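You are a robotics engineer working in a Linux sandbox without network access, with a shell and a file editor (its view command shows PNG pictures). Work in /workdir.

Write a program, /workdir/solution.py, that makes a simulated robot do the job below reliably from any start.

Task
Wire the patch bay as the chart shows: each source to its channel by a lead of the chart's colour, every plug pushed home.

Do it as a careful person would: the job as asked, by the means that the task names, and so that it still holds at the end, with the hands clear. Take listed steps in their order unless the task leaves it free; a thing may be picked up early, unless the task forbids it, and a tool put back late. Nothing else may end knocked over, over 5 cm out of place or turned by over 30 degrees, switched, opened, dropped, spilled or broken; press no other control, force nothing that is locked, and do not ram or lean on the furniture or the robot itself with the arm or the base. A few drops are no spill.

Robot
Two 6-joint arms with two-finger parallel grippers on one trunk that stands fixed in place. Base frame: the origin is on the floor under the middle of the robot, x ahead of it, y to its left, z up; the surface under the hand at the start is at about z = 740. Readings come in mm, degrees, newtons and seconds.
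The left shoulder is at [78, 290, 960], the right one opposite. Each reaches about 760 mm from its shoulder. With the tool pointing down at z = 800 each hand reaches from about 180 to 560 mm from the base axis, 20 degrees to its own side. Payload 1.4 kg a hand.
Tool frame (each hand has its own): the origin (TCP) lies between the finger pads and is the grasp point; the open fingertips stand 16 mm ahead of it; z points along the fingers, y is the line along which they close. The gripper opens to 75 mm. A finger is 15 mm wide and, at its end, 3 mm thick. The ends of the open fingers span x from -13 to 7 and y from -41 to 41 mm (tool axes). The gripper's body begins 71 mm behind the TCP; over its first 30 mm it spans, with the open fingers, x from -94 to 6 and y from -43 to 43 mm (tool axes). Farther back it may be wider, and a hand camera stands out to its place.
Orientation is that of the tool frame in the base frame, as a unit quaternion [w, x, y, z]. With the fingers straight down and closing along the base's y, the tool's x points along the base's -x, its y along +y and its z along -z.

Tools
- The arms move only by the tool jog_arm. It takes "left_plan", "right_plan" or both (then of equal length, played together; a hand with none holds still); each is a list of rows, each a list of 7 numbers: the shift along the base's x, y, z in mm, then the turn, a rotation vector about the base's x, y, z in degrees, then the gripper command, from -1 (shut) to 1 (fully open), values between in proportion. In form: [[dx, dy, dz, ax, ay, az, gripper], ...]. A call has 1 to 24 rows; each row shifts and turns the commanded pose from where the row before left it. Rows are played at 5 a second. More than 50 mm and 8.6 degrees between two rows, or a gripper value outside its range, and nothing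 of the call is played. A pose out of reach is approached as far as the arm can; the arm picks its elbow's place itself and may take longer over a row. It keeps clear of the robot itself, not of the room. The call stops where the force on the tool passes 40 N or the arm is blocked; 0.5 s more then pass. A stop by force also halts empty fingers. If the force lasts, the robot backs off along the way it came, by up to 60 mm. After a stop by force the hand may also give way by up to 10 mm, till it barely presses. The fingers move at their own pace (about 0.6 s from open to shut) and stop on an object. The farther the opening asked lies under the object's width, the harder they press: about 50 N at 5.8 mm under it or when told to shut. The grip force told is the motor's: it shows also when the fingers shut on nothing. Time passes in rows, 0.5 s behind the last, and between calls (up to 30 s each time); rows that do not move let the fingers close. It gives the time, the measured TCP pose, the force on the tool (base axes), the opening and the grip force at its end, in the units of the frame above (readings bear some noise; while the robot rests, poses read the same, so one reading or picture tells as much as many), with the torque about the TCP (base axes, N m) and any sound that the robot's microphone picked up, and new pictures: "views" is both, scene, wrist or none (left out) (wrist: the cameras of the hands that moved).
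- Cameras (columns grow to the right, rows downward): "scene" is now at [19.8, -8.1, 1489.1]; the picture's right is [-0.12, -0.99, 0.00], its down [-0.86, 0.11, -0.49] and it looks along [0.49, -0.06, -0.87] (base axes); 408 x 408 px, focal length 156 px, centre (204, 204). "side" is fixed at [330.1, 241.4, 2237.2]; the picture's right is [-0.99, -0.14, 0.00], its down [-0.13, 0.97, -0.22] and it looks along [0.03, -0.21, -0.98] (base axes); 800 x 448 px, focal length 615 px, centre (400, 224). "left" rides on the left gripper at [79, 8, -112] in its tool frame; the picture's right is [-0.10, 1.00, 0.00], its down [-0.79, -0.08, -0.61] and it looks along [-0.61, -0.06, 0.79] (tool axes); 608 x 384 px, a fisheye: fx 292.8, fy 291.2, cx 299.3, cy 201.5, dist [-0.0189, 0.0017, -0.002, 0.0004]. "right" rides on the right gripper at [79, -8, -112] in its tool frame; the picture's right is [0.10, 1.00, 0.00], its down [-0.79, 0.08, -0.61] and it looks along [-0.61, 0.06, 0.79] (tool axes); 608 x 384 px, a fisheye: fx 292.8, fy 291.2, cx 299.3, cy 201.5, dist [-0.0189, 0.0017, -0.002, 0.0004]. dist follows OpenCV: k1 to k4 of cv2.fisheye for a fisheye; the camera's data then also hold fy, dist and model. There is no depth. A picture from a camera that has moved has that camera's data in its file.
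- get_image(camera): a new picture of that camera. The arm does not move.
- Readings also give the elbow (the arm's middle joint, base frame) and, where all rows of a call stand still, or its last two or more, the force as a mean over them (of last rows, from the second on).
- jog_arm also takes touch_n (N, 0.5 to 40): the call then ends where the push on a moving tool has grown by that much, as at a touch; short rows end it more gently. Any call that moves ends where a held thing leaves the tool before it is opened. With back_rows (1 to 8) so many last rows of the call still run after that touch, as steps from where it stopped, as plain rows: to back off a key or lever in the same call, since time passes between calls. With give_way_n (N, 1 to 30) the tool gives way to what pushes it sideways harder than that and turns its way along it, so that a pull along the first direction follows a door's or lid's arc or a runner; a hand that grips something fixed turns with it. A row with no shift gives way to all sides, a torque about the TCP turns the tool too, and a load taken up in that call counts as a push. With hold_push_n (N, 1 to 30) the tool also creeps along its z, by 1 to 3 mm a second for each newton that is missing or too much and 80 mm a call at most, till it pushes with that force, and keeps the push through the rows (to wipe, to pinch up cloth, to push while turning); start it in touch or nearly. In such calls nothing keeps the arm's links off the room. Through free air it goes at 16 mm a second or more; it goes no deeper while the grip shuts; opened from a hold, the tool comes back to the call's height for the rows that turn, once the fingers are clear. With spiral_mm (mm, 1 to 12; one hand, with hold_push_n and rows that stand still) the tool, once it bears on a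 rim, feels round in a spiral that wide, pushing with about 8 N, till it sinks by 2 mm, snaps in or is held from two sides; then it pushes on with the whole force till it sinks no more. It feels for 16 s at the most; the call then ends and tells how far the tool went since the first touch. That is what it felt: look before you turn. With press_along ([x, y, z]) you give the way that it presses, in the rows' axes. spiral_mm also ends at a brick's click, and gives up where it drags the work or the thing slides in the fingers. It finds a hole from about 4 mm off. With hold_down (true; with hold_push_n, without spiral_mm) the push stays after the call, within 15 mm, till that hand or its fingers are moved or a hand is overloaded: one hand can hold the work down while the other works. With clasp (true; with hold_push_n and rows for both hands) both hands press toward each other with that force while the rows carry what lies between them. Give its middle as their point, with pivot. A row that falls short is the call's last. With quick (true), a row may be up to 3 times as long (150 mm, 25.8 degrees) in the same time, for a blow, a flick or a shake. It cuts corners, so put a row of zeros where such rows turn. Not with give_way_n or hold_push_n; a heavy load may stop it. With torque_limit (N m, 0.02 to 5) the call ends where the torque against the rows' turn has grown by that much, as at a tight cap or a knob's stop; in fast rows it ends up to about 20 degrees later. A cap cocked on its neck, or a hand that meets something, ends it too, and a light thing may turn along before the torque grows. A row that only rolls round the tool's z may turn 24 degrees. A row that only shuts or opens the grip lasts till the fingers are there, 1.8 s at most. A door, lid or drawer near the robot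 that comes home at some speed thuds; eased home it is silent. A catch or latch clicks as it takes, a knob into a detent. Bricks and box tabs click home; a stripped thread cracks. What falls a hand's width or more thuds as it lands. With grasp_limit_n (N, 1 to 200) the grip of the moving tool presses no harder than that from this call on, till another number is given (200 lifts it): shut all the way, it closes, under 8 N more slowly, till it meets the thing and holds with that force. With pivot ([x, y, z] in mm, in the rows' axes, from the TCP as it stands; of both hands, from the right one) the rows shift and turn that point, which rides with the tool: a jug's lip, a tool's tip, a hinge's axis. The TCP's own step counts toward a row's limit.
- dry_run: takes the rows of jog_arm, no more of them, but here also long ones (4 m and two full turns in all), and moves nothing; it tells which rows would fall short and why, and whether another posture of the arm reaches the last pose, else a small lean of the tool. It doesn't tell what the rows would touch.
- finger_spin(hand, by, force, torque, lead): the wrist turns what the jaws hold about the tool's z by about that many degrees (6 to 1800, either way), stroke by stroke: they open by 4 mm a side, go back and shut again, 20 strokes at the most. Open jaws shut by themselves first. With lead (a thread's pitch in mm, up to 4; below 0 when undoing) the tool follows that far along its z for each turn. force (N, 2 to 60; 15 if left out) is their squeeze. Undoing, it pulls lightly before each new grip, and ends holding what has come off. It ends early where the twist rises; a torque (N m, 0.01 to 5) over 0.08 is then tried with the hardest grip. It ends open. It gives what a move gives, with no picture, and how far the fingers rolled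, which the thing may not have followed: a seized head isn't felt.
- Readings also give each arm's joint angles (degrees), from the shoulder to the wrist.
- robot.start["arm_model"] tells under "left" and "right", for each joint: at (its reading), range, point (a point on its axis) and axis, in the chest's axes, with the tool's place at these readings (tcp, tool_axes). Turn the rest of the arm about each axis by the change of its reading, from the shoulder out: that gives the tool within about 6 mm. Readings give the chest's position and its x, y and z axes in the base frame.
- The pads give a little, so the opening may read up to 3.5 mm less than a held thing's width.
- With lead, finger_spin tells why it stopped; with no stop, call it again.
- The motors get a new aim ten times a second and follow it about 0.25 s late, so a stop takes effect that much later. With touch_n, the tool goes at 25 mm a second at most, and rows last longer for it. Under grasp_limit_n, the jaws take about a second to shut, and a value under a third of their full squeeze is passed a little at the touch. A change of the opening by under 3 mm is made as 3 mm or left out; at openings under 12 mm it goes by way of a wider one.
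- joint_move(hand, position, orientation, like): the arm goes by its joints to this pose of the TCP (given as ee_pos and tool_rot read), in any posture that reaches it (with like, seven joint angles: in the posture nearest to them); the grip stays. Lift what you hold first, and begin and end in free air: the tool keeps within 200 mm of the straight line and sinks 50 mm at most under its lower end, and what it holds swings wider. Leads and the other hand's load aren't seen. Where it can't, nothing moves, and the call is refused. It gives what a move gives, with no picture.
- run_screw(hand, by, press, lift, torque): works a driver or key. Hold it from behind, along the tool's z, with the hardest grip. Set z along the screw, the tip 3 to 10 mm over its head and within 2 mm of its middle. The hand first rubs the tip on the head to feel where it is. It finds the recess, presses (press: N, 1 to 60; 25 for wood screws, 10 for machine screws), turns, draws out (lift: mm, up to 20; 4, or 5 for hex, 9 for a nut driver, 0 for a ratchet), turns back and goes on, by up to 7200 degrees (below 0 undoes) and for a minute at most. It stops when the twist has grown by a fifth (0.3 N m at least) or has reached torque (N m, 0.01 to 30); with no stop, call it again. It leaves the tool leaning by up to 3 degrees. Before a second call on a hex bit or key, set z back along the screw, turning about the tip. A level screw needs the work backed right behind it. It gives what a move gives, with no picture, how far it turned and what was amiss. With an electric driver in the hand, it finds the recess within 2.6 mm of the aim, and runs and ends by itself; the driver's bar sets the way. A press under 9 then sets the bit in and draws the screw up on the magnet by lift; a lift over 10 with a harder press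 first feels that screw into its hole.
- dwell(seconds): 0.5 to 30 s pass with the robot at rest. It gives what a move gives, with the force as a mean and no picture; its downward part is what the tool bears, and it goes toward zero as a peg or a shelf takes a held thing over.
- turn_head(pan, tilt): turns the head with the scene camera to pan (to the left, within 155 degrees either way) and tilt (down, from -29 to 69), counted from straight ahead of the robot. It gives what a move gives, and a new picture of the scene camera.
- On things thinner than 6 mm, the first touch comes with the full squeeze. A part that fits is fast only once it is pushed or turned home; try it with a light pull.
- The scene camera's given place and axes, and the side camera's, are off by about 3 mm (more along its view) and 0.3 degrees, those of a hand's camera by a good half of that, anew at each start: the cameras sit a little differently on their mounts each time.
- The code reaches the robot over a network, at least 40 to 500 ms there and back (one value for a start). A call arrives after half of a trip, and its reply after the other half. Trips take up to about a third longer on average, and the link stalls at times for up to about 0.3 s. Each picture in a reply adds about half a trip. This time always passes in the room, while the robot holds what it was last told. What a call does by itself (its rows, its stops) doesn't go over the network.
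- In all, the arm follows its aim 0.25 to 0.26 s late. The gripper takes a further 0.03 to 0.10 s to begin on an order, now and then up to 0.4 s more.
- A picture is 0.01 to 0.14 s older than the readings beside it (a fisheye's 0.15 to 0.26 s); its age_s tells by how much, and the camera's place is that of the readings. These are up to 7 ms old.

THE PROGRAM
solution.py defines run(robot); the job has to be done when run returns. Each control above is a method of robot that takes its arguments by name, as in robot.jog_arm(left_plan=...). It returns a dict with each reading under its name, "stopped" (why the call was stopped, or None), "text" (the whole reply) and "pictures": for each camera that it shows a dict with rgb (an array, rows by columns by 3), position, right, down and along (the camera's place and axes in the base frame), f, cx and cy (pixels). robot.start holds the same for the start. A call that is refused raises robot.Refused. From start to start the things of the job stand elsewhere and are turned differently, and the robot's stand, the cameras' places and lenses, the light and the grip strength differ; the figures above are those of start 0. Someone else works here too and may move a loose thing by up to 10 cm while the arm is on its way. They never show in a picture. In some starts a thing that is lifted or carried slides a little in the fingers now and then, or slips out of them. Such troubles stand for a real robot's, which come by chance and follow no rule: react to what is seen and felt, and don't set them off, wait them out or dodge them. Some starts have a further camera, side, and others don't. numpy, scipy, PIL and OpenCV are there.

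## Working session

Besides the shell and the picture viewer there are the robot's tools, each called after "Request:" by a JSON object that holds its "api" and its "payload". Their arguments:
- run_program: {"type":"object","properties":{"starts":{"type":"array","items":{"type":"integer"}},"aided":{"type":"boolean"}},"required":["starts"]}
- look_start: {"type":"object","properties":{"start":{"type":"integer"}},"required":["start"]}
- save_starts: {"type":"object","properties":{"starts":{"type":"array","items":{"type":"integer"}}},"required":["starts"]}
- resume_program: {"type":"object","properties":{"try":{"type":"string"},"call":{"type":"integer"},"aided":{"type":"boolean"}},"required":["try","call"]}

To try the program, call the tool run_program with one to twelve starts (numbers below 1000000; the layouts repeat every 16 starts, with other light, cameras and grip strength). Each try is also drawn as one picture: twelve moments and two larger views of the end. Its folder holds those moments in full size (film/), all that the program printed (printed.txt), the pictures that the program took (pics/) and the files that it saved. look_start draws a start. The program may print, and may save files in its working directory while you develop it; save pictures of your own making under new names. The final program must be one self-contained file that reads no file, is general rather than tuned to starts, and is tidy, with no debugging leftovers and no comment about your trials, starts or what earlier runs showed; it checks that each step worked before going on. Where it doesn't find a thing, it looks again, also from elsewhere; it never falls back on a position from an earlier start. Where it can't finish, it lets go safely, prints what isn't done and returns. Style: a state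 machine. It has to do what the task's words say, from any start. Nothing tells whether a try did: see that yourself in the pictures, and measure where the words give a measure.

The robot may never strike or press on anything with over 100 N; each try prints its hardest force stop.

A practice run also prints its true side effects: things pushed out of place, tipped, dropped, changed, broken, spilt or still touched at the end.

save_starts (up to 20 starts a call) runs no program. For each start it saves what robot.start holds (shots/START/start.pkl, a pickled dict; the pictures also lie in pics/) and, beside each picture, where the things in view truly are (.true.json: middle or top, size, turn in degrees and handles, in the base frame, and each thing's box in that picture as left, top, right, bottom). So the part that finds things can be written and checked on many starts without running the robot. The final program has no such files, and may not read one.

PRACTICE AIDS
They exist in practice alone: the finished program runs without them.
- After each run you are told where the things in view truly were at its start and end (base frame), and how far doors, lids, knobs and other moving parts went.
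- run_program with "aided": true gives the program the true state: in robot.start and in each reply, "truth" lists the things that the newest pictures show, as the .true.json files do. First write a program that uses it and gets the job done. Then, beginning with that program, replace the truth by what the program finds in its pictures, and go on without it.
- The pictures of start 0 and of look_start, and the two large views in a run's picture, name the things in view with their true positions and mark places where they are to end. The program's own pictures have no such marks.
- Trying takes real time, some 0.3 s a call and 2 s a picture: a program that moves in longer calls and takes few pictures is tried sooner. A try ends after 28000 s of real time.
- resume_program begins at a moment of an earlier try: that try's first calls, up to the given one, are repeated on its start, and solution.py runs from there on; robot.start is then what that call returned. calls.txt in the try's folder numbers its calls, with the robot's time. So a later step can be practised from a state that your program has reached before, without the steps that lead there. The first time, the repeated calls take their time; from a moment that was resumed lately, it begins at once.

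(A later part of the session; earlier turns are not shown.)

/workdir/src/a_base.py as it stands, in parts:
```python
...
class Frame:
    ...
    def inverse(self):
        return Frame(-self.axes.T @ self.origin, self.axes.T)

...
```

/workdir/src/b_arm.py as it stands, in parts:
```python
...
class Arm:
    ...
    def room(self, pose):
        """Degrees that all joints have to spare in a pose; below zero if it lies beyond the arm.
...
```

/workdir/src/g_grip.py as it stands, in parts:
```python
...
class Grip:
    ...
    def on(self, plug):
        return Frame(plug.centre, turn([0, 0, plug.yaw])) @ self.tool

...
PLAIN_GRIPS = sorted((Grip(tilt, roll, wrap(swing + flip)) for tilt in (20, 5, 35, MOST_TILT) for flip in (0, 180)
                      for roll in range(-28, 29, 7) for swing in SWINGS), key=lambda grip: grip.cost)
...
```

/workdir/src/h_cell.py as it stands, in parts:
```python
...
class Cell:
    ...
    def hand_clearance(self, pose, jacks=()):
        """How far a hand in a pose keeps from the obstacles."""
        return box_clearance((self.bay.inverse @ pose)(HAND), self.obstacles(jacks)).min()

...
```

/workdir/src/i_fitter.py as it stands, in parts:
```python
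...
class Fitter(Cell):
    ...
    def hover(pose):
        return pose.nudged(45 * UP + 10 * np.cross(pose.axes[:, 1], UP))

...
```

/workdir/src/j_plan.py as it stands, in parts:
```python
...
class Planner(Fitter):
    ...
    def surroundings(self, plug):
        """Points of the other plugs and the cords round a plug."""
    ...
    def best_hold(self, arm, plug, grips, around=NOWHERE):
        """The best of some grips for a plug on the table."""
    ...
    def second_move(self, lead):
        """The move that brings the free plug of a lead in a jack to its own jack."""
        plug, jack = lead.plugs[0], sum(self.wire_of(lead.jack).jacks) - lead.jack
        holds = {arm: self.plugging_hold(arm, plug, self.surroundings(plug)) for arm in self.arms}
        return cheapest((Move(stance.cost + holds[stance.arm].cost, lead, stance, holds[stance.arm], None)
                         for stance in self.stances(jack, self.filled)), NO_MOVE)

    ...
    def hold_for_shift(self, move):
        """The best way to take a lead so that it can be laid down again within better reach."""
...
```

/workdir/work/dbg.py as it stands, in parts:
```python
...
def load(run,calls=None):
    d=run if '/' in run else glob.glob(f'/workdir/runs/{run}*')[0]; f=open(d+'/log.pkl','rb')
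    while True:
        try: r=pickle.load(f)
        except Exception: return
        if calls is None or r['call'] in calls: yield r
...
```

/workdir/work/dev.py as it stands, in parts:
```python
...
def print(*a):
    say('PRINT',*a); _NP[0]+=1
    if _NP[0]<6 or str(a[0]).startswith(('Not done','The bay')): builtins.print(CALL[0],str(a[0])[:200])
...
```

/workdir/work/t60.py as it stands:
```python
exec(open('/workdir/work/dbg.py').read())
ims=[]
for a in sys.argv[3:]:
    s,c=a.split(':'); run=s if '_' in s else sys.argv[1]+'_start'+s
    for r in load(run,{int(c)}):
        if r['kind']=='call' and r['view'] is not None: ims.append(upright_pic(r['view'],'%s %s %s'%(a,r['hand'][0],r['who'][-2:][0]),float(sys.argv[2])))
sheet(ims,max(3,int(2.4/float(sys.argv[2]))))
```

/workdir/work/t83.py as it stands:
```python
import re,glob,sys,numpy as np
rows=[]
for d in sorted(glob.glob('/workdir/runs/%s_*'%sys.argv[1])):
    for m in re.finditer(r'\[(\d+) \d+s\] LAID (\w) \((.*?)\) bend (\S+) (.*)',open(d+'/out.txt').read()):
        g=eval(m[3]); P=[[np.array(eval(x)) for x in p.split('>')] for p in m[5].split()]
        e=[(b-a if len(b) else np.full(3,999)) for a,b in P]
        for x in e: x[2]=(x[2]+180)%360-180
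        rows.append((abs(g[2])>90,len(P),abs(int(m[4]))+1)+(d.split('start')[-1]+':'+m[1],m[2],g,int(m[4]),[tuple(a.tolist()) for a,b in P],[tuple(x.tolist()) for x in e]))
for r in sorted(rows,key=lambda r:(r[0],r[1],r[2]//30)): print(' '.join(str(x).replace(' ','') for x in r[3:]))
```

```bash
cd /workdir && awk -F'[[ ]' '$2>=628 && $2<=760' runs/030_start805/out.txt | cut -c1-260 | head -90
```

```text
[628 1866s]   l seat_state/seat/let_go_bay/relax [514.  109.6 855.9] [-86.1   9.6   0.9] lag [ 0.1  0.   0.  -0.1  0.  -0. ] F [-1.6, 0.0, 2.3] w 0.0   
[629 1872s]   l seat/let_go_bay/move/follow [ 299.   477.2 1010.6] [15.2 14.5 -0.1] lag [-0.6 -1.  -0.7  0.5  0.4  0.5] F [0.8, 0.1, -2.0] w 0.0   
[629 1872s] STATE check_state
[630 1873s]   r check_state/release/grip [439.9 -35.1 820.3] [ 6.5 40.8 -0.5] lag [-0.1  0.1 -0.2  0.2  0.1  0.2] F [2.32, 2.3, -0.51] w 20.4   
[631 1876s]   r check_state/release/follow [415.4 -32.7 900.8] [ 6.7 41.5  0.2] lag [ 0.3 -0.6 -1.5  0.8  0.7  0.6] F [0.96, -0.56, -2.61] w 20.4 PIC  
[631 1876s] DEPTH 5 29.309773541411346
[631 1876s] STATE plan_state
[631 1876s] MOVE L9r+47 left yellow SHIFT from (221,297,-92) grip (48.0, 7, 30.0) cost 7.9 land (-89,-375,-62) cpu 7.0
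[631 1876s] STATE pick_state
[632 1888s]   r step_aside/travel/move/follow [ 300.8 -485.2 1011. ] [-14.9  15.1   0.1] lag [ 0.1  1.1 -0.7  0.4 -0.7 -0.3] F [-3.1, 2.3, -4.3] w 20.4   
[633 1892s]   l pick_state/travel/move/follow [481.8 326.7 906. ] [-57.8  48.2   7.3] lag [ 0.1  0.8 -0.7  1.5  0.7  0.7] F [-4.2, -0.1, 0.1] w 42.2   
[634 1896s]   l pick_state/travel/move/follow [662.6 328.1 809. ] [-56.3  48.7   7. ] lag [ 0.3  1.2  0.8 -0.7  0.6  0.1] F [-1.08, 0.42, 2.15] w 42.2 PIC  
[635 1899s]   l pick_state/pick/shut_at/settle [656.4 340.3 782.5] [-57.4  49.    8.5] lag [-0.2  1.2  1.2 -0.7  1.1 -0.7] F [0.9, -0.1, 1.6] w 42.2   
[636 1902s]   l pick_state/pick/shut_at/settle [648.7 340.3 773.4] [-57.3  47.8   7. ] lag [-0.3  1.3  1.1 -0.8  0.9 -0.7] F [-0.9, -1.1, 2.7] w 42.2   
[637 1904s]   l pick/shut_at/move/follow [647.6 341.9 758.8] [-57.2  48.2   6.7] lag [-0.2  1.7  0.8 -1.2 -0.6 -0.7] F [-2.8, 0.4, 3.9] w 42.2   
[638 1905s]   l pick_state/pick/shut_at/press [649.6 338.8 760.6] [-57.7  49.4   6.8] lag [ 0.1  1.9  1.8  0.   1.8 -0.6] F [0.6, 1.2, 4.0] w 42.2   
[639 1907s]   l pick_state/pick/shut_at/grip [645.9 336.5 758.6] [-57.9  49.3   5.7] lag [ 0.1  1.9  1.7 -0.3  2.1 -0.7] F [0.75, 0.92, 5.62] w 12.6 PIC  
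[639 1907s] BOTTOM [-1.2  2.  -3.2] pitch -6.4 yaw -0.1 q 0.78 slid 0.6
[640 1909s]   l pick_state/pick/follow/feel_way [648.3 337.6 764.2] [-57.4  49.    5.8] lag [ 0.4 -1.6 -0.2  0.9  0.7  0.7] F [-2.3, 0.5, -1.6] w 12.6   
[641 1911s]   l pick_state/pick/follow/feel_way [652.4 332.4 795.2] [-55.5  47.7   4.6] lag [ 0.4 -2.2 -0.2  0.9  0.6 -0. ] F [3.15, 1.2, -2.46] w 12.6 PIC  
[641 1911s] PICKED yellow [657.1 330.5 748.3] -87 (48.0, 7, 30.0) w 12.6 [-0.2  2.  -3.5] pitch -6.8 yaw -0.1 q 0.79 bite 4.6
[641 1911s] STATE shift_state
[642 1916s]   l carry/move/follow/feel_way [652.6 332.8 831.6] [-54.9  47.3   4.1] lag [ 0.3 -1.9 -0.9  1.7  0.5  0.4] F [-0.4, 0.3, -1.2] w 12.6   
[643 1917s]   l carry/move/follow/feel_way [642.2 333.5 882.4] [-51.7  47.5   3.3] lag [-0.5 -1.8  1.5 -1.6  0.9  0.8] F [8.4, 1.9, 1.1] w 12.6   
[644 1918s]   l carry/move/follow/feel_way [620.8 346.5 939.9] [-41.1  49.4   3.6] lag [ 0.  -1.4  1.6 -1.4  1.4  1.6] F [5.8, 1.0, 2.4] w 12.6   
[645 1920s]   l carry/move/follow/feel_way [599.3 351.8 994.5] [-29.9  50.9   3. ] lag [-0.2 -1.3  1.5 -0.7  1.3  1.2] F [3.3, 1.7, 2.2] w 12.6   
[646 1923s]   l shift_state/carry/move/follow [ 571.3  352.8 1088.9] [ 6.  53.6  0. ] lag [ 0.2  0.8  0.6 -1.3 -0.9 -0.6] F [-1.6, 0.4, 0.0] w 12.6   
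[647 1927s]   l shift_state/carry/move/follow [ 571.4  352.7 1088.5] [ 5.9 53.5  0.1] lag [ 0.2  0.8  0.6 -1.3 -0.8 -0.5] F [-1.22, -0.01, 0.94] w 12.6   
[648 1930s]   l shift_state/lay/move/follow [448.2 291.8 952.5] [29.6 50.1  0.4] lag [ 0.4 -1.5  0.6  1.   1.1  0.8] F [4.2, -0.5, -0.5] w 12.6   
[649 1934s]   l shift_state/lay/move/follow [336.2 261.9 798. ] [50.  48.2  0.8] lag [ 0.7  0.5  0.7 -0.6  1.3  0.8] F [-0.3, 1.2, 3.0] w 12.6   
[650 1936s]   l shift_state/put_down/move/follow [347.  270.4 769.1] [49.1 53.   1.8] lag [-0.2  2.6  0.9 -0.2 -5.8  0.2] F [-3.8, -1.9, 15.6] w 12.6   
[651 1937s]   l shift_state/put_down [348.3 272.1 770.5] [49.8 53.5  1.3] lag [ 0.1  0.1  0.1 -0.2 -0.6  0.1] F [-1.2, -1.7, 2.1] w 12.6   
[652 1939s]   l shift_state/put_down/grip [348.8 271.8 770.8] [49.8 53.6  1.2] lag [ 0.   0.1  0.1 -0.1 -0.7  0.1] F [-0.01, -1.04, 0.43] w 26.6   
[653 1941s]   l shift_state/put_down/follow/feel_way [341.7 258.7 804. ] [50.3 48.1 -0.7] lag [ 0.4 -1.1 -0.7  1.1 -1.1  0.3] F [0.7, 0.6, -2.6] w 26.6   
[654 1942s]   l travel/move/follow/feel_way [350.2 254.1 853.2] [50.4 48.4 -3.3] lag [ 0.4 -0.8 -0.5  2.8 -0.7  0.7] F [0.1, 0.1, -1.5] w 26.6   
[655 1944s]   l travel/move/follow/feel_way [350.8 256.1 909.4] [50.2 47.3 -3. ] lag [-0.2 -1.1 -0.3  2.3 -1.2 -1.8] F [-1.1, -0.9, -1.4] w 26.6   
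[656 1946s]   l travel/move/follow/feel_way [384.8 260.5 918.1] [23.  18.4 -0.3] lag [-0.1  0.8 -0.9  2.  -1.6 -1.7] F [-3.4, -0.1, -1.4] w 26.6   
[657 1948s]   l travel/move/follow/feel_way [408.3 257.5 931.5] [-0.  -5.9  0. ] lag [ 0.4  0.7 -0.3  0.3 -0.9 -0.7] F [-6.66, 1.14, -1.86] w 0.0 PIC  
[657 1948s] LEADS y(361,287,50) y(398,-120,-5)
[658 1952s]   l travel/move/follow/feel_way [374.9 274.1 922.1] [  0.2 -10.4  -0.3] lag [-0.1 -1.6  0.9 -0.5 -0.7 -0.5] F [5.97, -1.0, 0.51] w 0.0 PIC  
[658 1952s] LEADS y(398,-120,-5)
[659 1957s]   l travel/move/follow/feel_way [371.8 286.2 922.6] [ 36.9 -10.6   0.5] lag [-0.3 -1.9  1.4 -0.8 -0.8  0.1] F [5.93, 0.23, 0.74] w 0.0 PIC  
[659 1957s] LEADS y(398,-120,-5) y(357,288,50)
[659 1957s] LAID l (48.0, 7, 30) bend 180 (-94,270,45)>(-85,284,45) (43,301,44)>(-85,284,45)
[659 1957s] STATE plan_state
[659 1957s] STATE search_state
[660 1960s]   l travel/move/follow/feel_way [357.4 331.4 942. ] [33.6 -5.   0.5] lag [-0.1 -1.6  1.7 -1.   0.9 -2. ] F [4.3, 0.6, 1.7] w 0.0   
[661 1961s]   l travel/move/follow/feel_way [345.6 360.9 954.6] [30.2 -1.1  0.5] lag [-0.1 -1.5  1.4 -0.9  0.6 -1.9] F [3.6, 1.0, 1.0] w 0.0   
[662 1963s]   l travel/move/follow/feel_way [325.3 413.2 979.6] [24.3  6.4  0.6] lag [-0.5 -0.9  0.9 -0.5 -1.7 -2.5] F [3.1, 1.0, 3.0] w 0.0   
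[663 1964s]   l step_aside/travel/move/follow [ 303.8  481.9 1009.7] [15.7 15.5  0.2] lag [-0.5 -1.5 -0.5 -0.3 -1.2 -1.5] F [0.6, -0.3, -2.4] w 0.0   
[664 1968s]   r look_from/travel/move/follow [369.1 -72.  931.9] [35.5 -4.8  0.1] lag [ 0.5  2.1 -2.   0.9  0.7 -0.4] F [-5.62, -4.47, -1.42] w 0.0 PIC  
[664 1968s] LEADS y(357,288,50)
[665 1973s]   r look_from/travel/move/follow [ 383.1 -305.   928. ] [35.  -9.3 -0. ] lag [-0.2 -0.6  0.  -0.7  0.9 -0.5] F [5.43, 1.24, 0.51] w 0.0 PIC  
[665 1973s] LEADS y(357,288,50)
[666 1977s]   r look_from/travel/move/follow [ 487.4 -342.9  946.1] [35.3  5.2  0.5] lag [ 0.7  1.8 -1.3  0.3 -0.5  1. ] F [-8.36, 0.1, -2.42] w 0.0 PIC  
[666 1977s] LEADS y(357,288,50)
[667 1982s]   r look_from/travel/move/follow [ 539.2 -401.5  982.5] [35.1 25.2 -0.1] lag [ 0.7  1.8 -1.5  0.6  0.7  0.8] F [-8.52, 2.09, -3.76] w 0.0 PIC  
[667 1982s] LEADS y(357,288,50)
[668 1987s]   r step_aside/travel/move/follow [ 297.2 -481.8 1017. ] [-15.3  15.5   0. ] lag [ 0.1 -0.6 -0.8  0.   0.9  1. ] F [1.3, -0.1, -2.6] w 0.0   
[669 1991s]   l look_from/travel/move/follow [365.3 126.3 927.1] [ 35.7 -10.8   1.2] lag [ 0.2  0.7 -0.   0.  -0.9  0.3] F [-5.34, 2.38, -1.38] w 0.0 PIC  
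[669 1991s] LEADS 
[670 1996s]   l look_from/travel/move/follow [328.6 333.2 924.2] [ 35.1 -10.8   0.7] lag [-0.6  0.9 -1.1  0.7  0.6 -1.1] F [-3.36, -1.32, -1.19] w 0.0 PIC  
[670 1996s] LEADS y(366,280,52)
[671 2000s]   l look_from/travel/move/follow [448.7 344.7 938.1] [36.5 -0.5  0.5] lag [ 0.3  1.1 -0.6  0.4  0.7  0.1] F [-7.37, -0.41, -2.16] w 0.0 PIC  
[671 2000s] LEADS y(366,280,52)
[672 2005s]   l look_from/travel/move/follow [538.  317.6 962. ] [36.  14.2  0.6] lag [ 0.4  0.6  0.4 -0.1  0.6  0.3] F [-8.5, 0.65, -2.81] w 0.0 PIC  
[672 2005s] LEADS y(366,280,52)
[673 2010s]   l look_from/travel/move/follow [352.3 251.9 924.7] [ 35.9 -11.2   0.9] lag [ 0.3  0.6  1.4  0.3 -0.9  0.3] F [-0.44, 0.62, 1.4] w 0.0 PIC  
[673 2010s] LEADS y(365,288,48)
[674 2015s]   l step_aside/travel/move/follow [ 301.6  480.1 1008.4] [15.4 15.3  0.2] lag [-0.6 -1.1 -1.3 -0.2 -1.2 -1.3] F [0.7, -0.6, -2.1] w 0.0   
[675 2018s]   r look_from/travel/move/follow [ 447.4 -428.   934. ] [35.  -4.9  0.5] lag [ 0.8  1.5 -0.6  0.   1.   0.9] F [-7.36, 0.68, -1.91] w 0.0 PIC  
[675 2018s] LEADS y(365,288,48)
[676 2023s]   r look_from/travel/move/follow [ 477.9 -516.8  983.4] [35.1 24.9  0.6] lag [ 0.7  0.2  1.6 -0.7  0.8  0.8] F [-2.58, 0.62, -0.59] w 0.0 PIC  
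[676 2023s] LEADS y(365,288,48)
[677 2029s]   r look_from/travel/move/follow [ 564.4 -348.4  993.5] [18.  30.2 -0.2] lag [ 0.6  1.8 -1.4  0.7  0.6  0.7] F [-8.23, 0.62, -3.52] w 0.0 PIC  
[677 2029s] LEADS y(365,288,48)
[678 2034s]   r look_from/travel/move/follow [ 331.4 -165.5  927.1] [ 35.1 -10.1   0.2] lag [ 0.5  1.6 -1.2  0.3  0.9  0.7] F [-4.86, -2.81, -1.34] w 0.0 PIC  
[678 2034s] LEADS y(365,288,48)
[679 2039s]   r step_aside/travel/move/follow [ 301.  -487.6 1010.5] [-13.8  15.1  -0.3] lag [ 0.2  0.9 -0.6 -1.  -0.7 -0. ] F [-2.0, 3.2, -2.3] w 0.0   
[680 2042s]   l look_from/travel/move/follow [303.  210.8 924.6] [ 35.7 -10.3   0.1] lag [ 0.4  0.7 -0.5 -0.7 -0.8  0.4] F [-3.97, 1.16, -0.79] w 0.0 PIC  
[680 2042s] LEADS y(362,289,48)
[681 2047s]   l look_from/travel/move/follow [372.9 489.2 932.3] [34.9 -5.5  0.4] lag [-0.5  1.1 -0.6  0.5  0.5 -0.8] F [-4.25, -3.04, -0.76] w 0.0 PIC  
[681 2047s] LEADS y(379,286,19)
[682 2052s]   l look_from/travel/move/follow [479.9 464.3 954.3] [36.2  9.6  0.2] lag [ 0.2  1.8 -1.6  0.8  0.5  0.2] F [-8.67, -2.34, -2.99] w 0.0 PIC  
[682 2052s] LEADS y(379,286,19)
[683 2058s]   l look_from/travel/move/follow [533.4 256.9 990.3] [34.8 29.2  0.2] lag [-0.4  1.3 -1.2  0.7 -0.5 -0.7] F [-7.6, 0.97, -3.28] w 0.0 PIC  
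[683 2058s] LEADS y(379,286,19)
[684 2063s]   l look_from/travel/move/follow [344.3 281.8 923.4] [ 35.1 -11.4   0.6] lag [-0.4  1.   0.4  0.6 -0.7 -0.9] F [-0.36, -0.73, 1.37] w 0.0 PIC  
[684 2063s] LEADS y(365,287,50)
[684 2063s] STATE plan_state
```

```bash
cd /workdir && timeout 200 python3 work/t60.py 030 0.8 805:657 805:658 805:659 805:671 805:673 805:736 805:747 805:758 805:823
```

```text
(no output)
```

View /workdir/work/m.png

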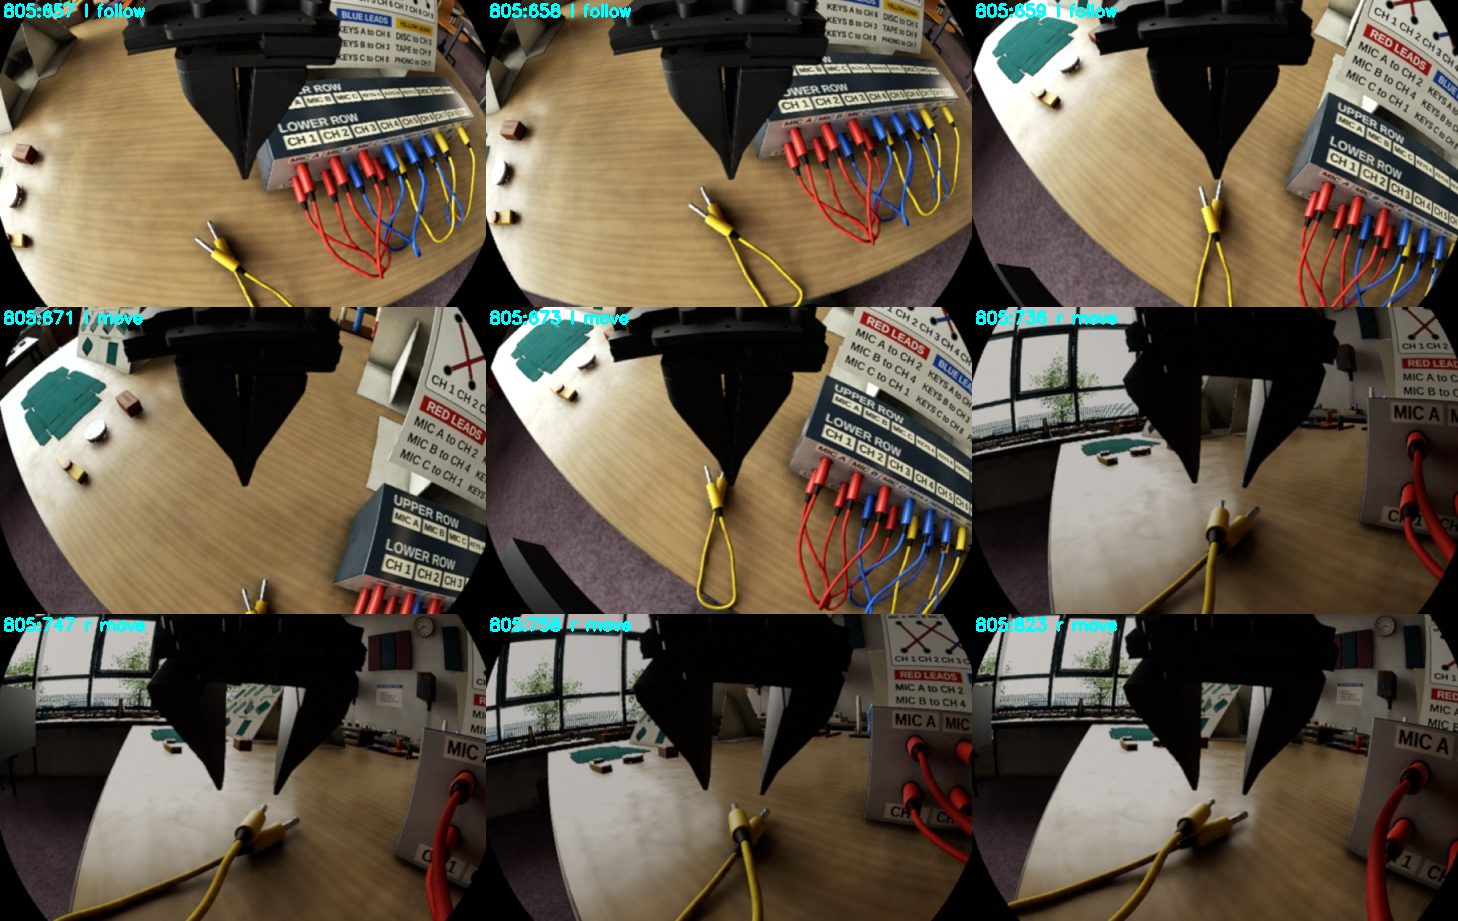

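```bash
cd /workdir && awk -F'[[ ]' '$2>=483 && $2<=585' runs/030_start806/out.txt | grep -E "PIC|MOVE|MATE|PRINT|STATE|lay|carry" | cut -c1-200 | head -90; timeout 100 python3 work/t83.py 030 | tail -30
```

```text
[483 1287s]   l travel/move/follow/feel_way [405.3 228.3 926. ] [ 35.2 -10.5   0.2] lag [-0.3 -1.1  0.7  0.5 -0.7  0.7] F [2.51, -0.17, -0.28] w 0.0 PIC  
[483 1287s] STATE plan_state
[483 1287s] MOVE L7r+47 right yellow  from (-95,414,80) grip (42.0, 0, 0) cost 0.0 land (-89,-287,-61) cpu 1.1
[483 1287s] STATE pick_state
[488 1301s]   r pick_state/travel/move/follow [382.8 204.8 804.9] [83.6 41.8 -0.6] lag [ 0.3  1.8  0.4 -1.  -0.9 -0.2] F [0.63, 0.21, 2.16] w 28.1 PIC  
[492 1307s]   r pick_state/pick/shut_at/grip [381.2 197.8 762.3] [83.4 42.7 -1.1] lag [ 0.4  2.6  0.5  0.7 -0.   0.4] F [1.47, 0.45, 4.76] w 12.5 PIC  
[494 1310s]   r pick_state/pick/follow/feel_way [378.4 202.3 795.5] [81.7 40.8  0.4] lag [ 0.5 -1.6 -1.2  0.1  0.8  1. ] F [0.01, -1.05, -3.02] w 12.5 PIC  
[494 1310s] PICKED yellow [383.6 209.  750.1] 81 (42.0, 0, 0) w 12.5 [-2.9  2.   2.2] pitch -0.9 yaw 0.2 q 0.65 bite 9.3
[494 1310s] STATE carry_state
[495 1312s]   r carry/move/follow/feel_way [378.2 205.9 835.5] [81.6 41.3 -0.1] lag [ 0.4 -1.5 -1.1  1.7  0.5  0.6] F [0.1, 0.5, -2.6] w 12.5   
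[496 1312s]   r carry/move/follow/feel_way [377.  203.4 862.2] [81.6 40.7  0.3] lag [ 0.5 -1.4 -1.8  1.6  0.6  0.6] F [0.2, 0.6, -2.7] w 12.5   
[497 1313s]   r carry/move/follow/feel_way [385.7 195.4 896.5] [78.9 42.9  0.1] lag [-0.1 -1.2  0.  -1.2  0.8  1.3] F [6.1, 6.6, 1.1] w 12.5   
[498 1314s]   r carry/move/follow/feel_way [403.6 185.2 962.5] [72.2 49.5 -0.3] lag [ 0.2 -0.4 -0.1 -0.4  1.   1.2] F [5.2, 5.3, 1.0] w 12.5   
[499 1315s]   r carry/move/follow/feel_way [ 413.8  176.9 1015.9] [65.9 54.6 -0.2] lag [-0.1 -0.5 -1.3  1.   0.7  0.8] F [0.9, 0.3, -2.1] w 12.5   
[500 1320s]   r carry_state/carry/move/follow [ 441.9  -69.8 1188.1] [33.  54.9 -1. ] lag [ 0.1 -1.3  1.  -1.7  0.6  0.9] F [3.6, 3.2, 4.3] w 12.5   
[501 1324s]   r carry_state/carry/move/follow [ 494.8 -531.8 1132.7] [-27.6  52.8  -0.3] lag [-0.1 -1.7  0.5 -3.  -0.7 -0.2] F [4.5, -2.6, 3.8] w 12.5   
[502 1328s]   r carry_state/carry/move/follow [ 502.5 -570.2 1095.4] [-31.2  54.    0. ] lag [ 0.1  0.4  1.5 -1.8  0.9  0.8] F [0.94, -0.25, 2.08] w 12.5   
[503 1334s]   r carry_state/lay/move/follow [ 424.  -348.3  873.3] [ 4.6 43.6 45. ] lag [ 0.9  0.7  1.3 -2.1 -1.1  0.6] F [-0.06, -0.96, 2.23] w 12.5 PIC  
[503 1334s] STATE enter_state
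[504 1338s]   r enter_state/enter/move/follow [ 436.8 -308.9  775.6] [ 5.2 44.4 47.3] lag [ 0.7  1.3  1.4 -2.9  0.9  1.2] F [-0.13, -1.49, 2.3] w 12.5 PIC  
[505 1341s]   r enter_state/enter/settle [ 446.1 -300.3  777.3] [ 5.8 44.6 47.6] lag [ 0.7  1.3 -0.2 -0.6  1.   1.2] F [-3.31, 0.76, 2.46] w 12.5 PIC  
[506 1344s]   r enter_state/enter/settle [ 445.9 -300.5  778.2] [ 5.7 44.9 47.7] lag [ 0.8  1.2 -0.4 -0.4  1.   1.3] F [-3.28, 0.06, 2.21] w 12.5 PIC  
[507 1348s]   r enter_state/enter/settle [ 449.  -302.   783.7] [ 6.9 46.3 47.2] lag [ 0.9  1.5 -0.9  0.2  0.9  1.1] F [-3.82, 0.03, 2.79] w 12.5 PIC  
[509 1351s]   r enter_state/enter/press [ 458.4 -298.6  783.4] [ 4.2 42.9 48.9] lag [ 1.6  1.3 -2.8 -6.3  2.9  1.1] F [-16.14, -2.54, 6.54] w 12.5 PIC  
[512 1357s]   r enter_state/enter/settle [ 450.9 -301.6  783.5] [ 6.8 45.3 47.4] lag [ 0.8  1.1 -0.2 -0.6  0.8  1.4] F [-3.57, 0.61, 2.37] w 12.5 PIC  
[514 1360s]   r enter_state/enter/press [ 467.2 -300.1  783.6] [ 5.7 44.7 46.8] lag [ 0.8  0.6 -1.7 -4.8  1.3  1.2] F [-8.73, 0.8, 2.05] w 12.5 PIC  
[514 1360s] STATE seat_state
[518 1374s]   r seat_state/seat/press [ 478.2 -299.2  782.9] [ 6.1 44.9 46.4] lag [  0.8  -1.4  -2.9 -14.    3.9   1.3] F [-13.99, -2.09, 0.35] w 12.5 PIC  
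[519 1378s]   r seat_state/seat/press [ 489.6 -299.1  783.1] [ 6.5 45.8 46.1] lag [  1.   -2.2  -4.4 -17.3   5.1   0.9] F [-18.18, -1.61, -1.62] w 12.5 PIC  
[520 1382s]   r seat_state/seat/press [ 496.9 -300.4  783.1] [ 7.9 47.  45.6] lag [  1.5  -2.2  -4.9 -18.9   6.5   2.3] F [-23.25, -4.57, 1.07] w 12.5 PIC  
[525 1393s] STATE check_state
[527 1397s]   r check_state/release/follow [ 466.9 -349.2  834.3] [ 8.  46.2 43.8] lag [ 0.2 -1.2 -0.3 -0.5 -0.8  0.5] F [0.33, 1.06, -2.47] w 21.4 PIC  
[528 1402s]   r view_jack/travel/move/follow [ 396.2 -185.3  894.8] [ 2.6 40.9  0.1] lag [ 0.8  1.1 -0.5 -1.3  1.1  0.8] F [-2.97, -2.15, -0.26] w 21.4 PIC  
[528 1402s] STATE plan_state
[528 1402s] STATE find_mate_state
[529 1407s]   r look_from/travel/move/follow [ 413.  -497.   938.8] [ 0.6 -1.   0.1] lag [ 0.2  0.8  0.3 -0.3  0.5 -0.1] F [-5.83, 3.12, -1.77] w 0.0 PIC  
[529 1407s] MATE L7 PLAN ['(-55,-153,-74)']
[529 1407s] STATE plan_state
[529 1407s] STATE plan_state
[529 1407s] STATE find_mate_state
[530 1414s]   r look_from/travel/move/follow [ 451.2 -361.   937.2] [-0.1  0.3  0.2] lag [ 0.3  0.6  0.4  0.2 -0.4  0.8] F [-2.77, 0.07, -0.02] w 0.0 PIC  
[530 1414s] MATE L7 PLAN ['(-52,-160,-69)']
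[530 1414s] STATE plan_state
[530 1414s] STATE plan_state
[530 1414s] STATE find_mate_state
[531 1420s]   r look_from/travel/move/follow [ 449.1 -375.2  937.3] [ 0.1 -0.6 -0.1] lag [ 0.   1.2 -0.6  0.1  0.6 -0.2] F [-7.05, 1.99, -2.37] w 0.0 PIC  
[531 1420s] MATE L7 PLAN ['(-52,-155,-71)']
[531 1420s] STATE plan_state
[531 1420s] STATE plan_state
[531 1420s] STATE find_mate_state
[532 1427s]   r look_from/travel/move/follow [ 452.7 -365.   937.9] [-0.2 -0.2 -0.1] lag [ 0.5 -1.8  1.  -1.4 -0.8  0.8] F [2.32, -0.21, -0.23] w 0.0 PIC  
[532 1427s] MATE L7 PLAN ['(-57,-159,-68)']
[532 1427s] STATE plan_state
[532 1427s] STATE plan_state
[532 1427s] STATE find_mate_state
[533 1433s]   r look_from/travel/move/follow [ 451.  -376.   939.8] [0.8 0.2 0.1] lag [ 0.1 -2.2  2.3 -1.8 -0.5 -0. ] F [7.33, -0.91, 1.47] w 0.0 PIC  
[533 1433s] MATE L7 PLAN ['(-58,-160,-69)']
[533 1433s] STATE plan_state
[533 1433s] STATE plan_state
[533 1433s] STATE find_mate_state
[534 1440s]   r look_from/travel/move/follow [ 450.4 -373.2  938.9] [-0.3  0.4 -0.5] lag [ 0.7 -1.7  1.2 -0.9  0.5  1. ] F [7.69, -1.73, 1.06] w 0.0 PIC  
[534 1440s] MATE L7 PLAN ['(-56,-154,-69)']
[534 1440s] STATE plan_state
[534 1440s] STATE plan_state
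[534 1440s] STATE find_mate_state
[535 1446s]   r look_from/travel/move/follow [ 451.6 -365.7  938.6] [-0.3  0.6  0.1] lag [ 0.7 -1.6  1.  -0.8 -0.5  1. ] F [6.03, -1.32, 0.84] w 0.0 PIC  
[535 1446s] MATE L7 PLAN ['(-57,-159,-69)']
[535 1446s] STATE plan_state
[535 1446s] STATE unplug_state
[536 1452s]   r view_jack/travel/move/follow [ 412.3 -350.1  899.2] [ 2.2 41.6 46.9] lag [ 0.2  0.8  1.4 -2.1 -0.8  1.5] F [0.32, -0.34, 2.1] w 21.1 PIC  
[538 1458s]   r unplug_state/regrip/reach_for/settle [ 494.4 -328.8  804.4] [ 7.8 42.9 46.9] lag [ 0.8  1.5  1.5 -2.9  1.2  1.9] F [-0.14, -1.25, 2.18] w 24.1 PIC  
[540 1463s]   r unplug_state/regrip/grip [ 486.5 -306.2  784.7] [ 8.  43.5 47.1] lag [ 1.3  1.7  1.  -1.5  1.1  0.9] F [-1.93, -2.75, 3.62] w 12.2 PIC  
[548 1490s] PRINT UNPLUG: the right arm: stopped in row 13 (right hand): the held thing left the tool; the commanded pose is now the measured one
[548 1490s] STATE recover_state
[555 1504s]   r recover_state/release/follow [ 381.5 -316.9  847.3] [ 3.5 32.1 54.3] lag [-0.3 -1.2 -0.3 -0.3 -1.  -0. ] F [1.24, 0.62, -2.81] w 21.1 PIC  
[555 1504s] STATE check_state
[558 1510s]   r view_jack/travel/move/follow [ 399.6 -178.9  894.2] [ 3.1 41.5 -0. ] lag [ 0.3  0.8  1.1 -1.4  0.8  0.6] F [0.02, -0.81, 2.49] w 21.1 PIC  
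[558 1510s] STATE shove_state
[559 1515s]   r view_jack/travel/move/follow [ 409.4 -345.2  889.6] [ 2.  41.4 47.1] lag [-0.2  0.9  0.4 -0.2 -1.  -0.7] F [-0.55, 0.4, 1.88] w 21.1 PIC  
[561 1521s]   r shove_state/shove/reach_for/settle [ 447.9 -304.6  787. ] [ 1.4 40.1 47.3] lag [ 0.4  1.   0.4 -0.4  0.8  0.4] F [0.16, -1.28, 2.4] w 24.1 PIC  
[576 1558s] STATE check_state
[578 1561s]   r check_state/release/follow [ 432.5 -329.7  829.4] [ 1.8 41.  47.2] lag [-0.3 -1.4 -0.6  0.1 -1.  -0.1] F [0.63, 1.07, -3.14] w 21.4 PIC  
[579 1566s]   r view_jack/travel/move/follow [ 396.  -184.1  893.3] [ 2.9 41.1 -0.1] lag [ 0.3  0.9 -0.  -0.6  0.8  0.6] F [-1.41, -1.45, 1.01] w 21.4 PIC  
[579 1566s] STATE plan_state
[579 1566s] STATE plan_state
[579 1566s] STATE find_mate_state
[580 1574s]   r look_from/travel/move/follow [ 445.8 -373.9  935.9] [ 0.4 -0.  -0.2] lag [-0.   1.4 -1.4  0.8  0.6 -0.2] F [-7.04, 1.54, -2.34] w 0.0 PIC  
[580 1574s] MATE L7 PLAN ['(-48,-139,-60)']
[580 1574s] STATE plan_state
[580 1574s] STATE plan_state
806:453 l (20,0,0) -180 [(-20,389,60)] [(0,-10,-19)]
806:685 r (42.0,-7,0) -180 [(100,-329,-30)] [(-8,-1,0)]
807:789 l (42.0,-14,-30) -180 [(-115,240,15)] [(999,999,-81)]
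810:798 r (42.0,0,0) -180 [(-135,-240,-30)] [(31,516,45)]
811:350 r (48.0,-14,-30) 120 [(-95,420,30),(-95,187,-30)] [(9,5,5),(11,26,-14)]
815:523 l (20,0,0) 120 [(-135,300,90),(84,293,29)] [(-18,21,20),(-79,-4,26)]
802:416 l (35,0,0) 150 [(-95,359,60),(83,345,29)] [(1,6,48),(-64,11,15)]
802:644 r (20,-14,-40) -150 [(99,-330,60),(-87,-279,90)] [(-6,-15,-9),(20,-34,18)]
803:715 l (48.0,14,40) 150 [(-115,300,60),(63,285,30)] [(4,-7,13),(-129,-29,-7)]
815:556 l (20,0,0) 150 [(-95,300,75),(81,331,44)] [(-4,-2,8),(-76,-42,11)]
803:498 l (20,0,0) -180 [(-135,240,75),(-30,336,75)] [(3,-5,-1),(-114,-81,-21)]
804:534 r (35,0,0) 180 [(-135,360,30),(-58,227,29)] [(-7,-1,-2),(-73,87,-46)]
804:785 l (35,7,30) 180 [(-94,360,75),(52,320,75)] [(-1,3,4),(-96,10,-50)]
805:659 l (48.0,7,30) 180 [(-94,270,45),(43,301,44)] [(9,14,0),(-128,-17,1)]
806:483 l (48.0,7,30) -180 [(-94,419,60),(37,343,59)] [(-1,-5,20),(-21,-69,-61)]
807:560 l (48.0,7,30) -180 [(-95,210,15),(-134,357,15)] [(0,6,-4),(0,-20,31)]
807:728 r (20,-14,-30) 180 [(-135,-240,-45),(3,-271,-45)] [(-15,1,-8),(-129,47,29)]
808:625 l (35,0,10) -180 [(-115,330,75),(32,290,75)] [(-1,-4,4),(-105,15,-42)]
810:505 r (5,-14,0) -180 [(-135,-240,-75),(-30,-336,-75)] [(10,-3,31),(-95,93,31)]
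810:693 l (48.0,0,10) -180 [(-115,270,45),(23,301,45)] [(15,6,-30),(-123,-25,-30)]
811:655 l (35,0,0) -180 [(-20,390,45),(87,282,45)] [(-7,-2,-1),(-91,48,-54)]
813:616 r (48.0,-7,-30) -180 [(-95,-270,-45),(43,-301,-45)] [(-11,-6,1),(-131,51,44)]
814:538 r (20,0,-180) -180 [(20,-360,60)] [(-2,3,11)]
```

```bash
cd /workdir && timeout 200 python3 work/t60.py 030 0.8 806:483 806:503 806:528 806:529 806:530 806:580 802:416 802:421 802:431
```

```text
(no output)
```

View /workdir/work/m.png

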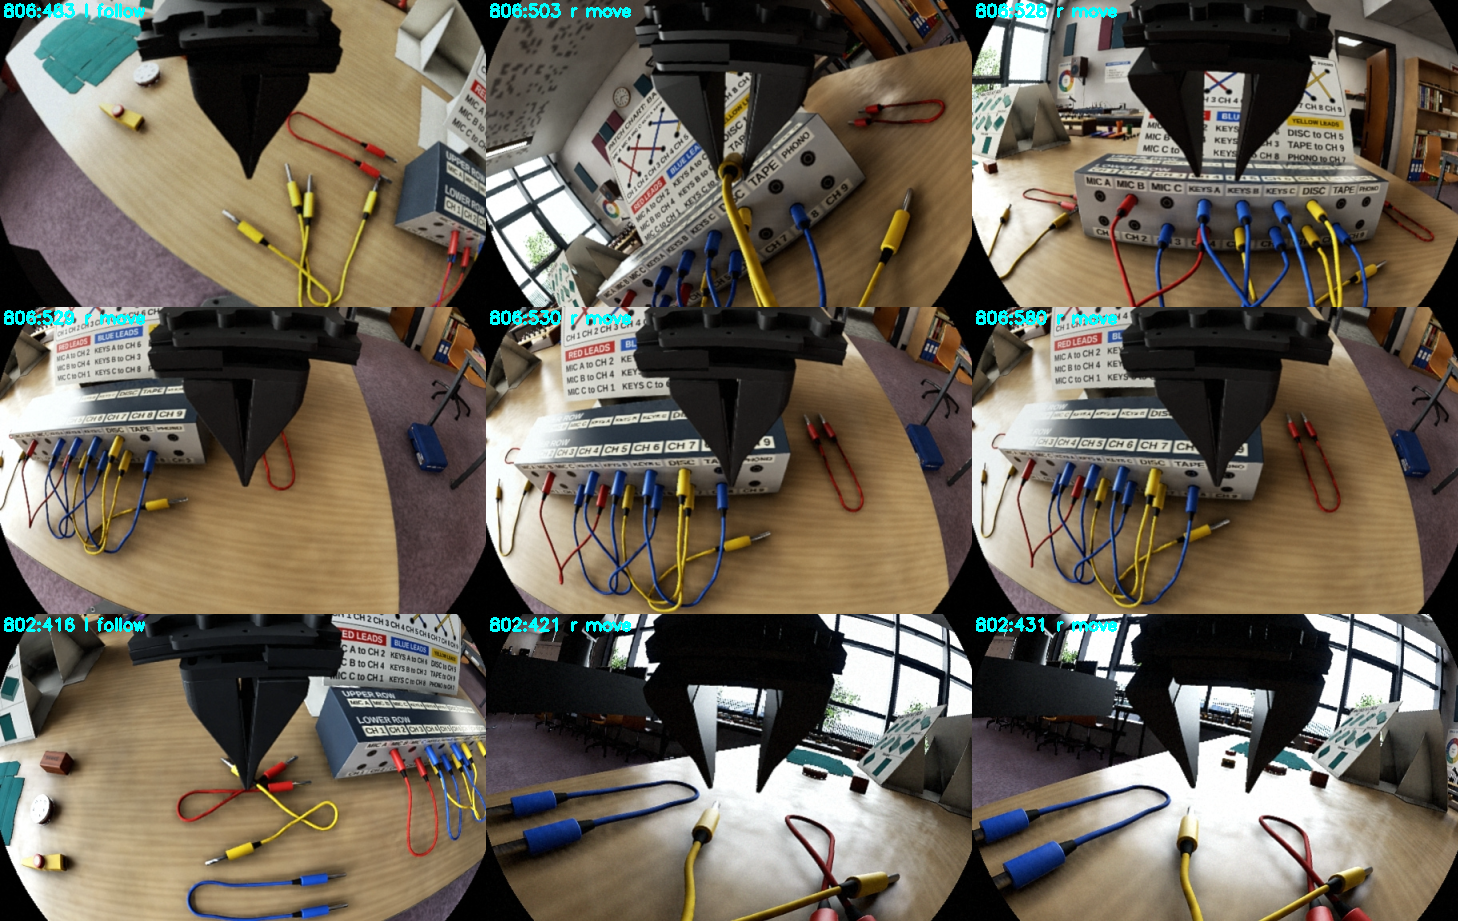

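```bash
cd /workdir && cat > work/t93.py <<'E'
exec(open('/workdir/work/dbg.py').read())
for r in load('030_start806'):
    if r['kind']=='state' and r['call'] in (529,580):
        job=pickle.loads(zlib.decompress(r['blob']))
        halves=[l for l in job.leads if l.jack is not None]
        if not halves: continue
        lead=halves[0]; plug=lead.plugs[0]; print(r['call'],job.bay.inverse(plug.centre),plug.yaw,job.bay.origin,sorted(job.filled))
        move=job.second_move(lead); print(move.stance[1].hand,move.stance[2:],move.hold.cost)
        for arm in job.arms:
            res=[]
            for g in PLAIN_GRIPS:
                pose=g.on(plug); res.append((min(arm.room(pose),arm.room(job.hover(pose))+2),job.hand_clearance(pose),g.tilt,g.roll,g.swing))
            res=np.array(res); ok=res[res[:,0]>2]
            print(arm.hand,len(ok)); print(ok[np.argsort(-ok[:,1])[:5]])
            print(job.best_hold(arm,plug,PLAIN_GRIPS,job.surroundings(plug)).cost)
        print(job.hold_for_shift(move).cost)
E
timeout 200 python3 work/t93.py
```

```text
529 [ -55.83 -153.1     6.89] -71.89866120508297 [ 502.63 -200.97  740.  ] [1, 3, 4, 5, 6, 11, 12, 13, 14, 15, 16]
right (8, 0, frozenset()) 7.0
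right 457
[[ 13.4   -0.19  20.    28.   -30.  ]
 [ 25.54  -0.33  20.    28.   -20.  ]
 [  3.18  -0.6    5.    -7.   -50.  ]
 [ 23.27  -0.84  48.    28.     0.  ]
 [ 34.41  -0.99  48.    -7.   130.  ]]
inf
left 0
[]
inf
inf
580 [ -48.39 -139.82    7.12] -57.53691639326817 [ 502.63 -200.97  740.  ] [1, 3, 4, 5, 6, 11, 12, 13, 14, 15, 16]
right (8, 0, frozenset()) 35.0
right 450
[[ 22.66  -0.57  48.    -7.    50.  ]
 [ 22.32  -1.27  48.     0.    50.  ]
 [ 35.12  -1.39  35.    -7.    50.  ]
 [ 26.71  -1.51  48.   -14.    40.  ]
 [ 29.    -1.66  48.   -21.    40.  ]]
inf
left 0
[]
inf
inf
```

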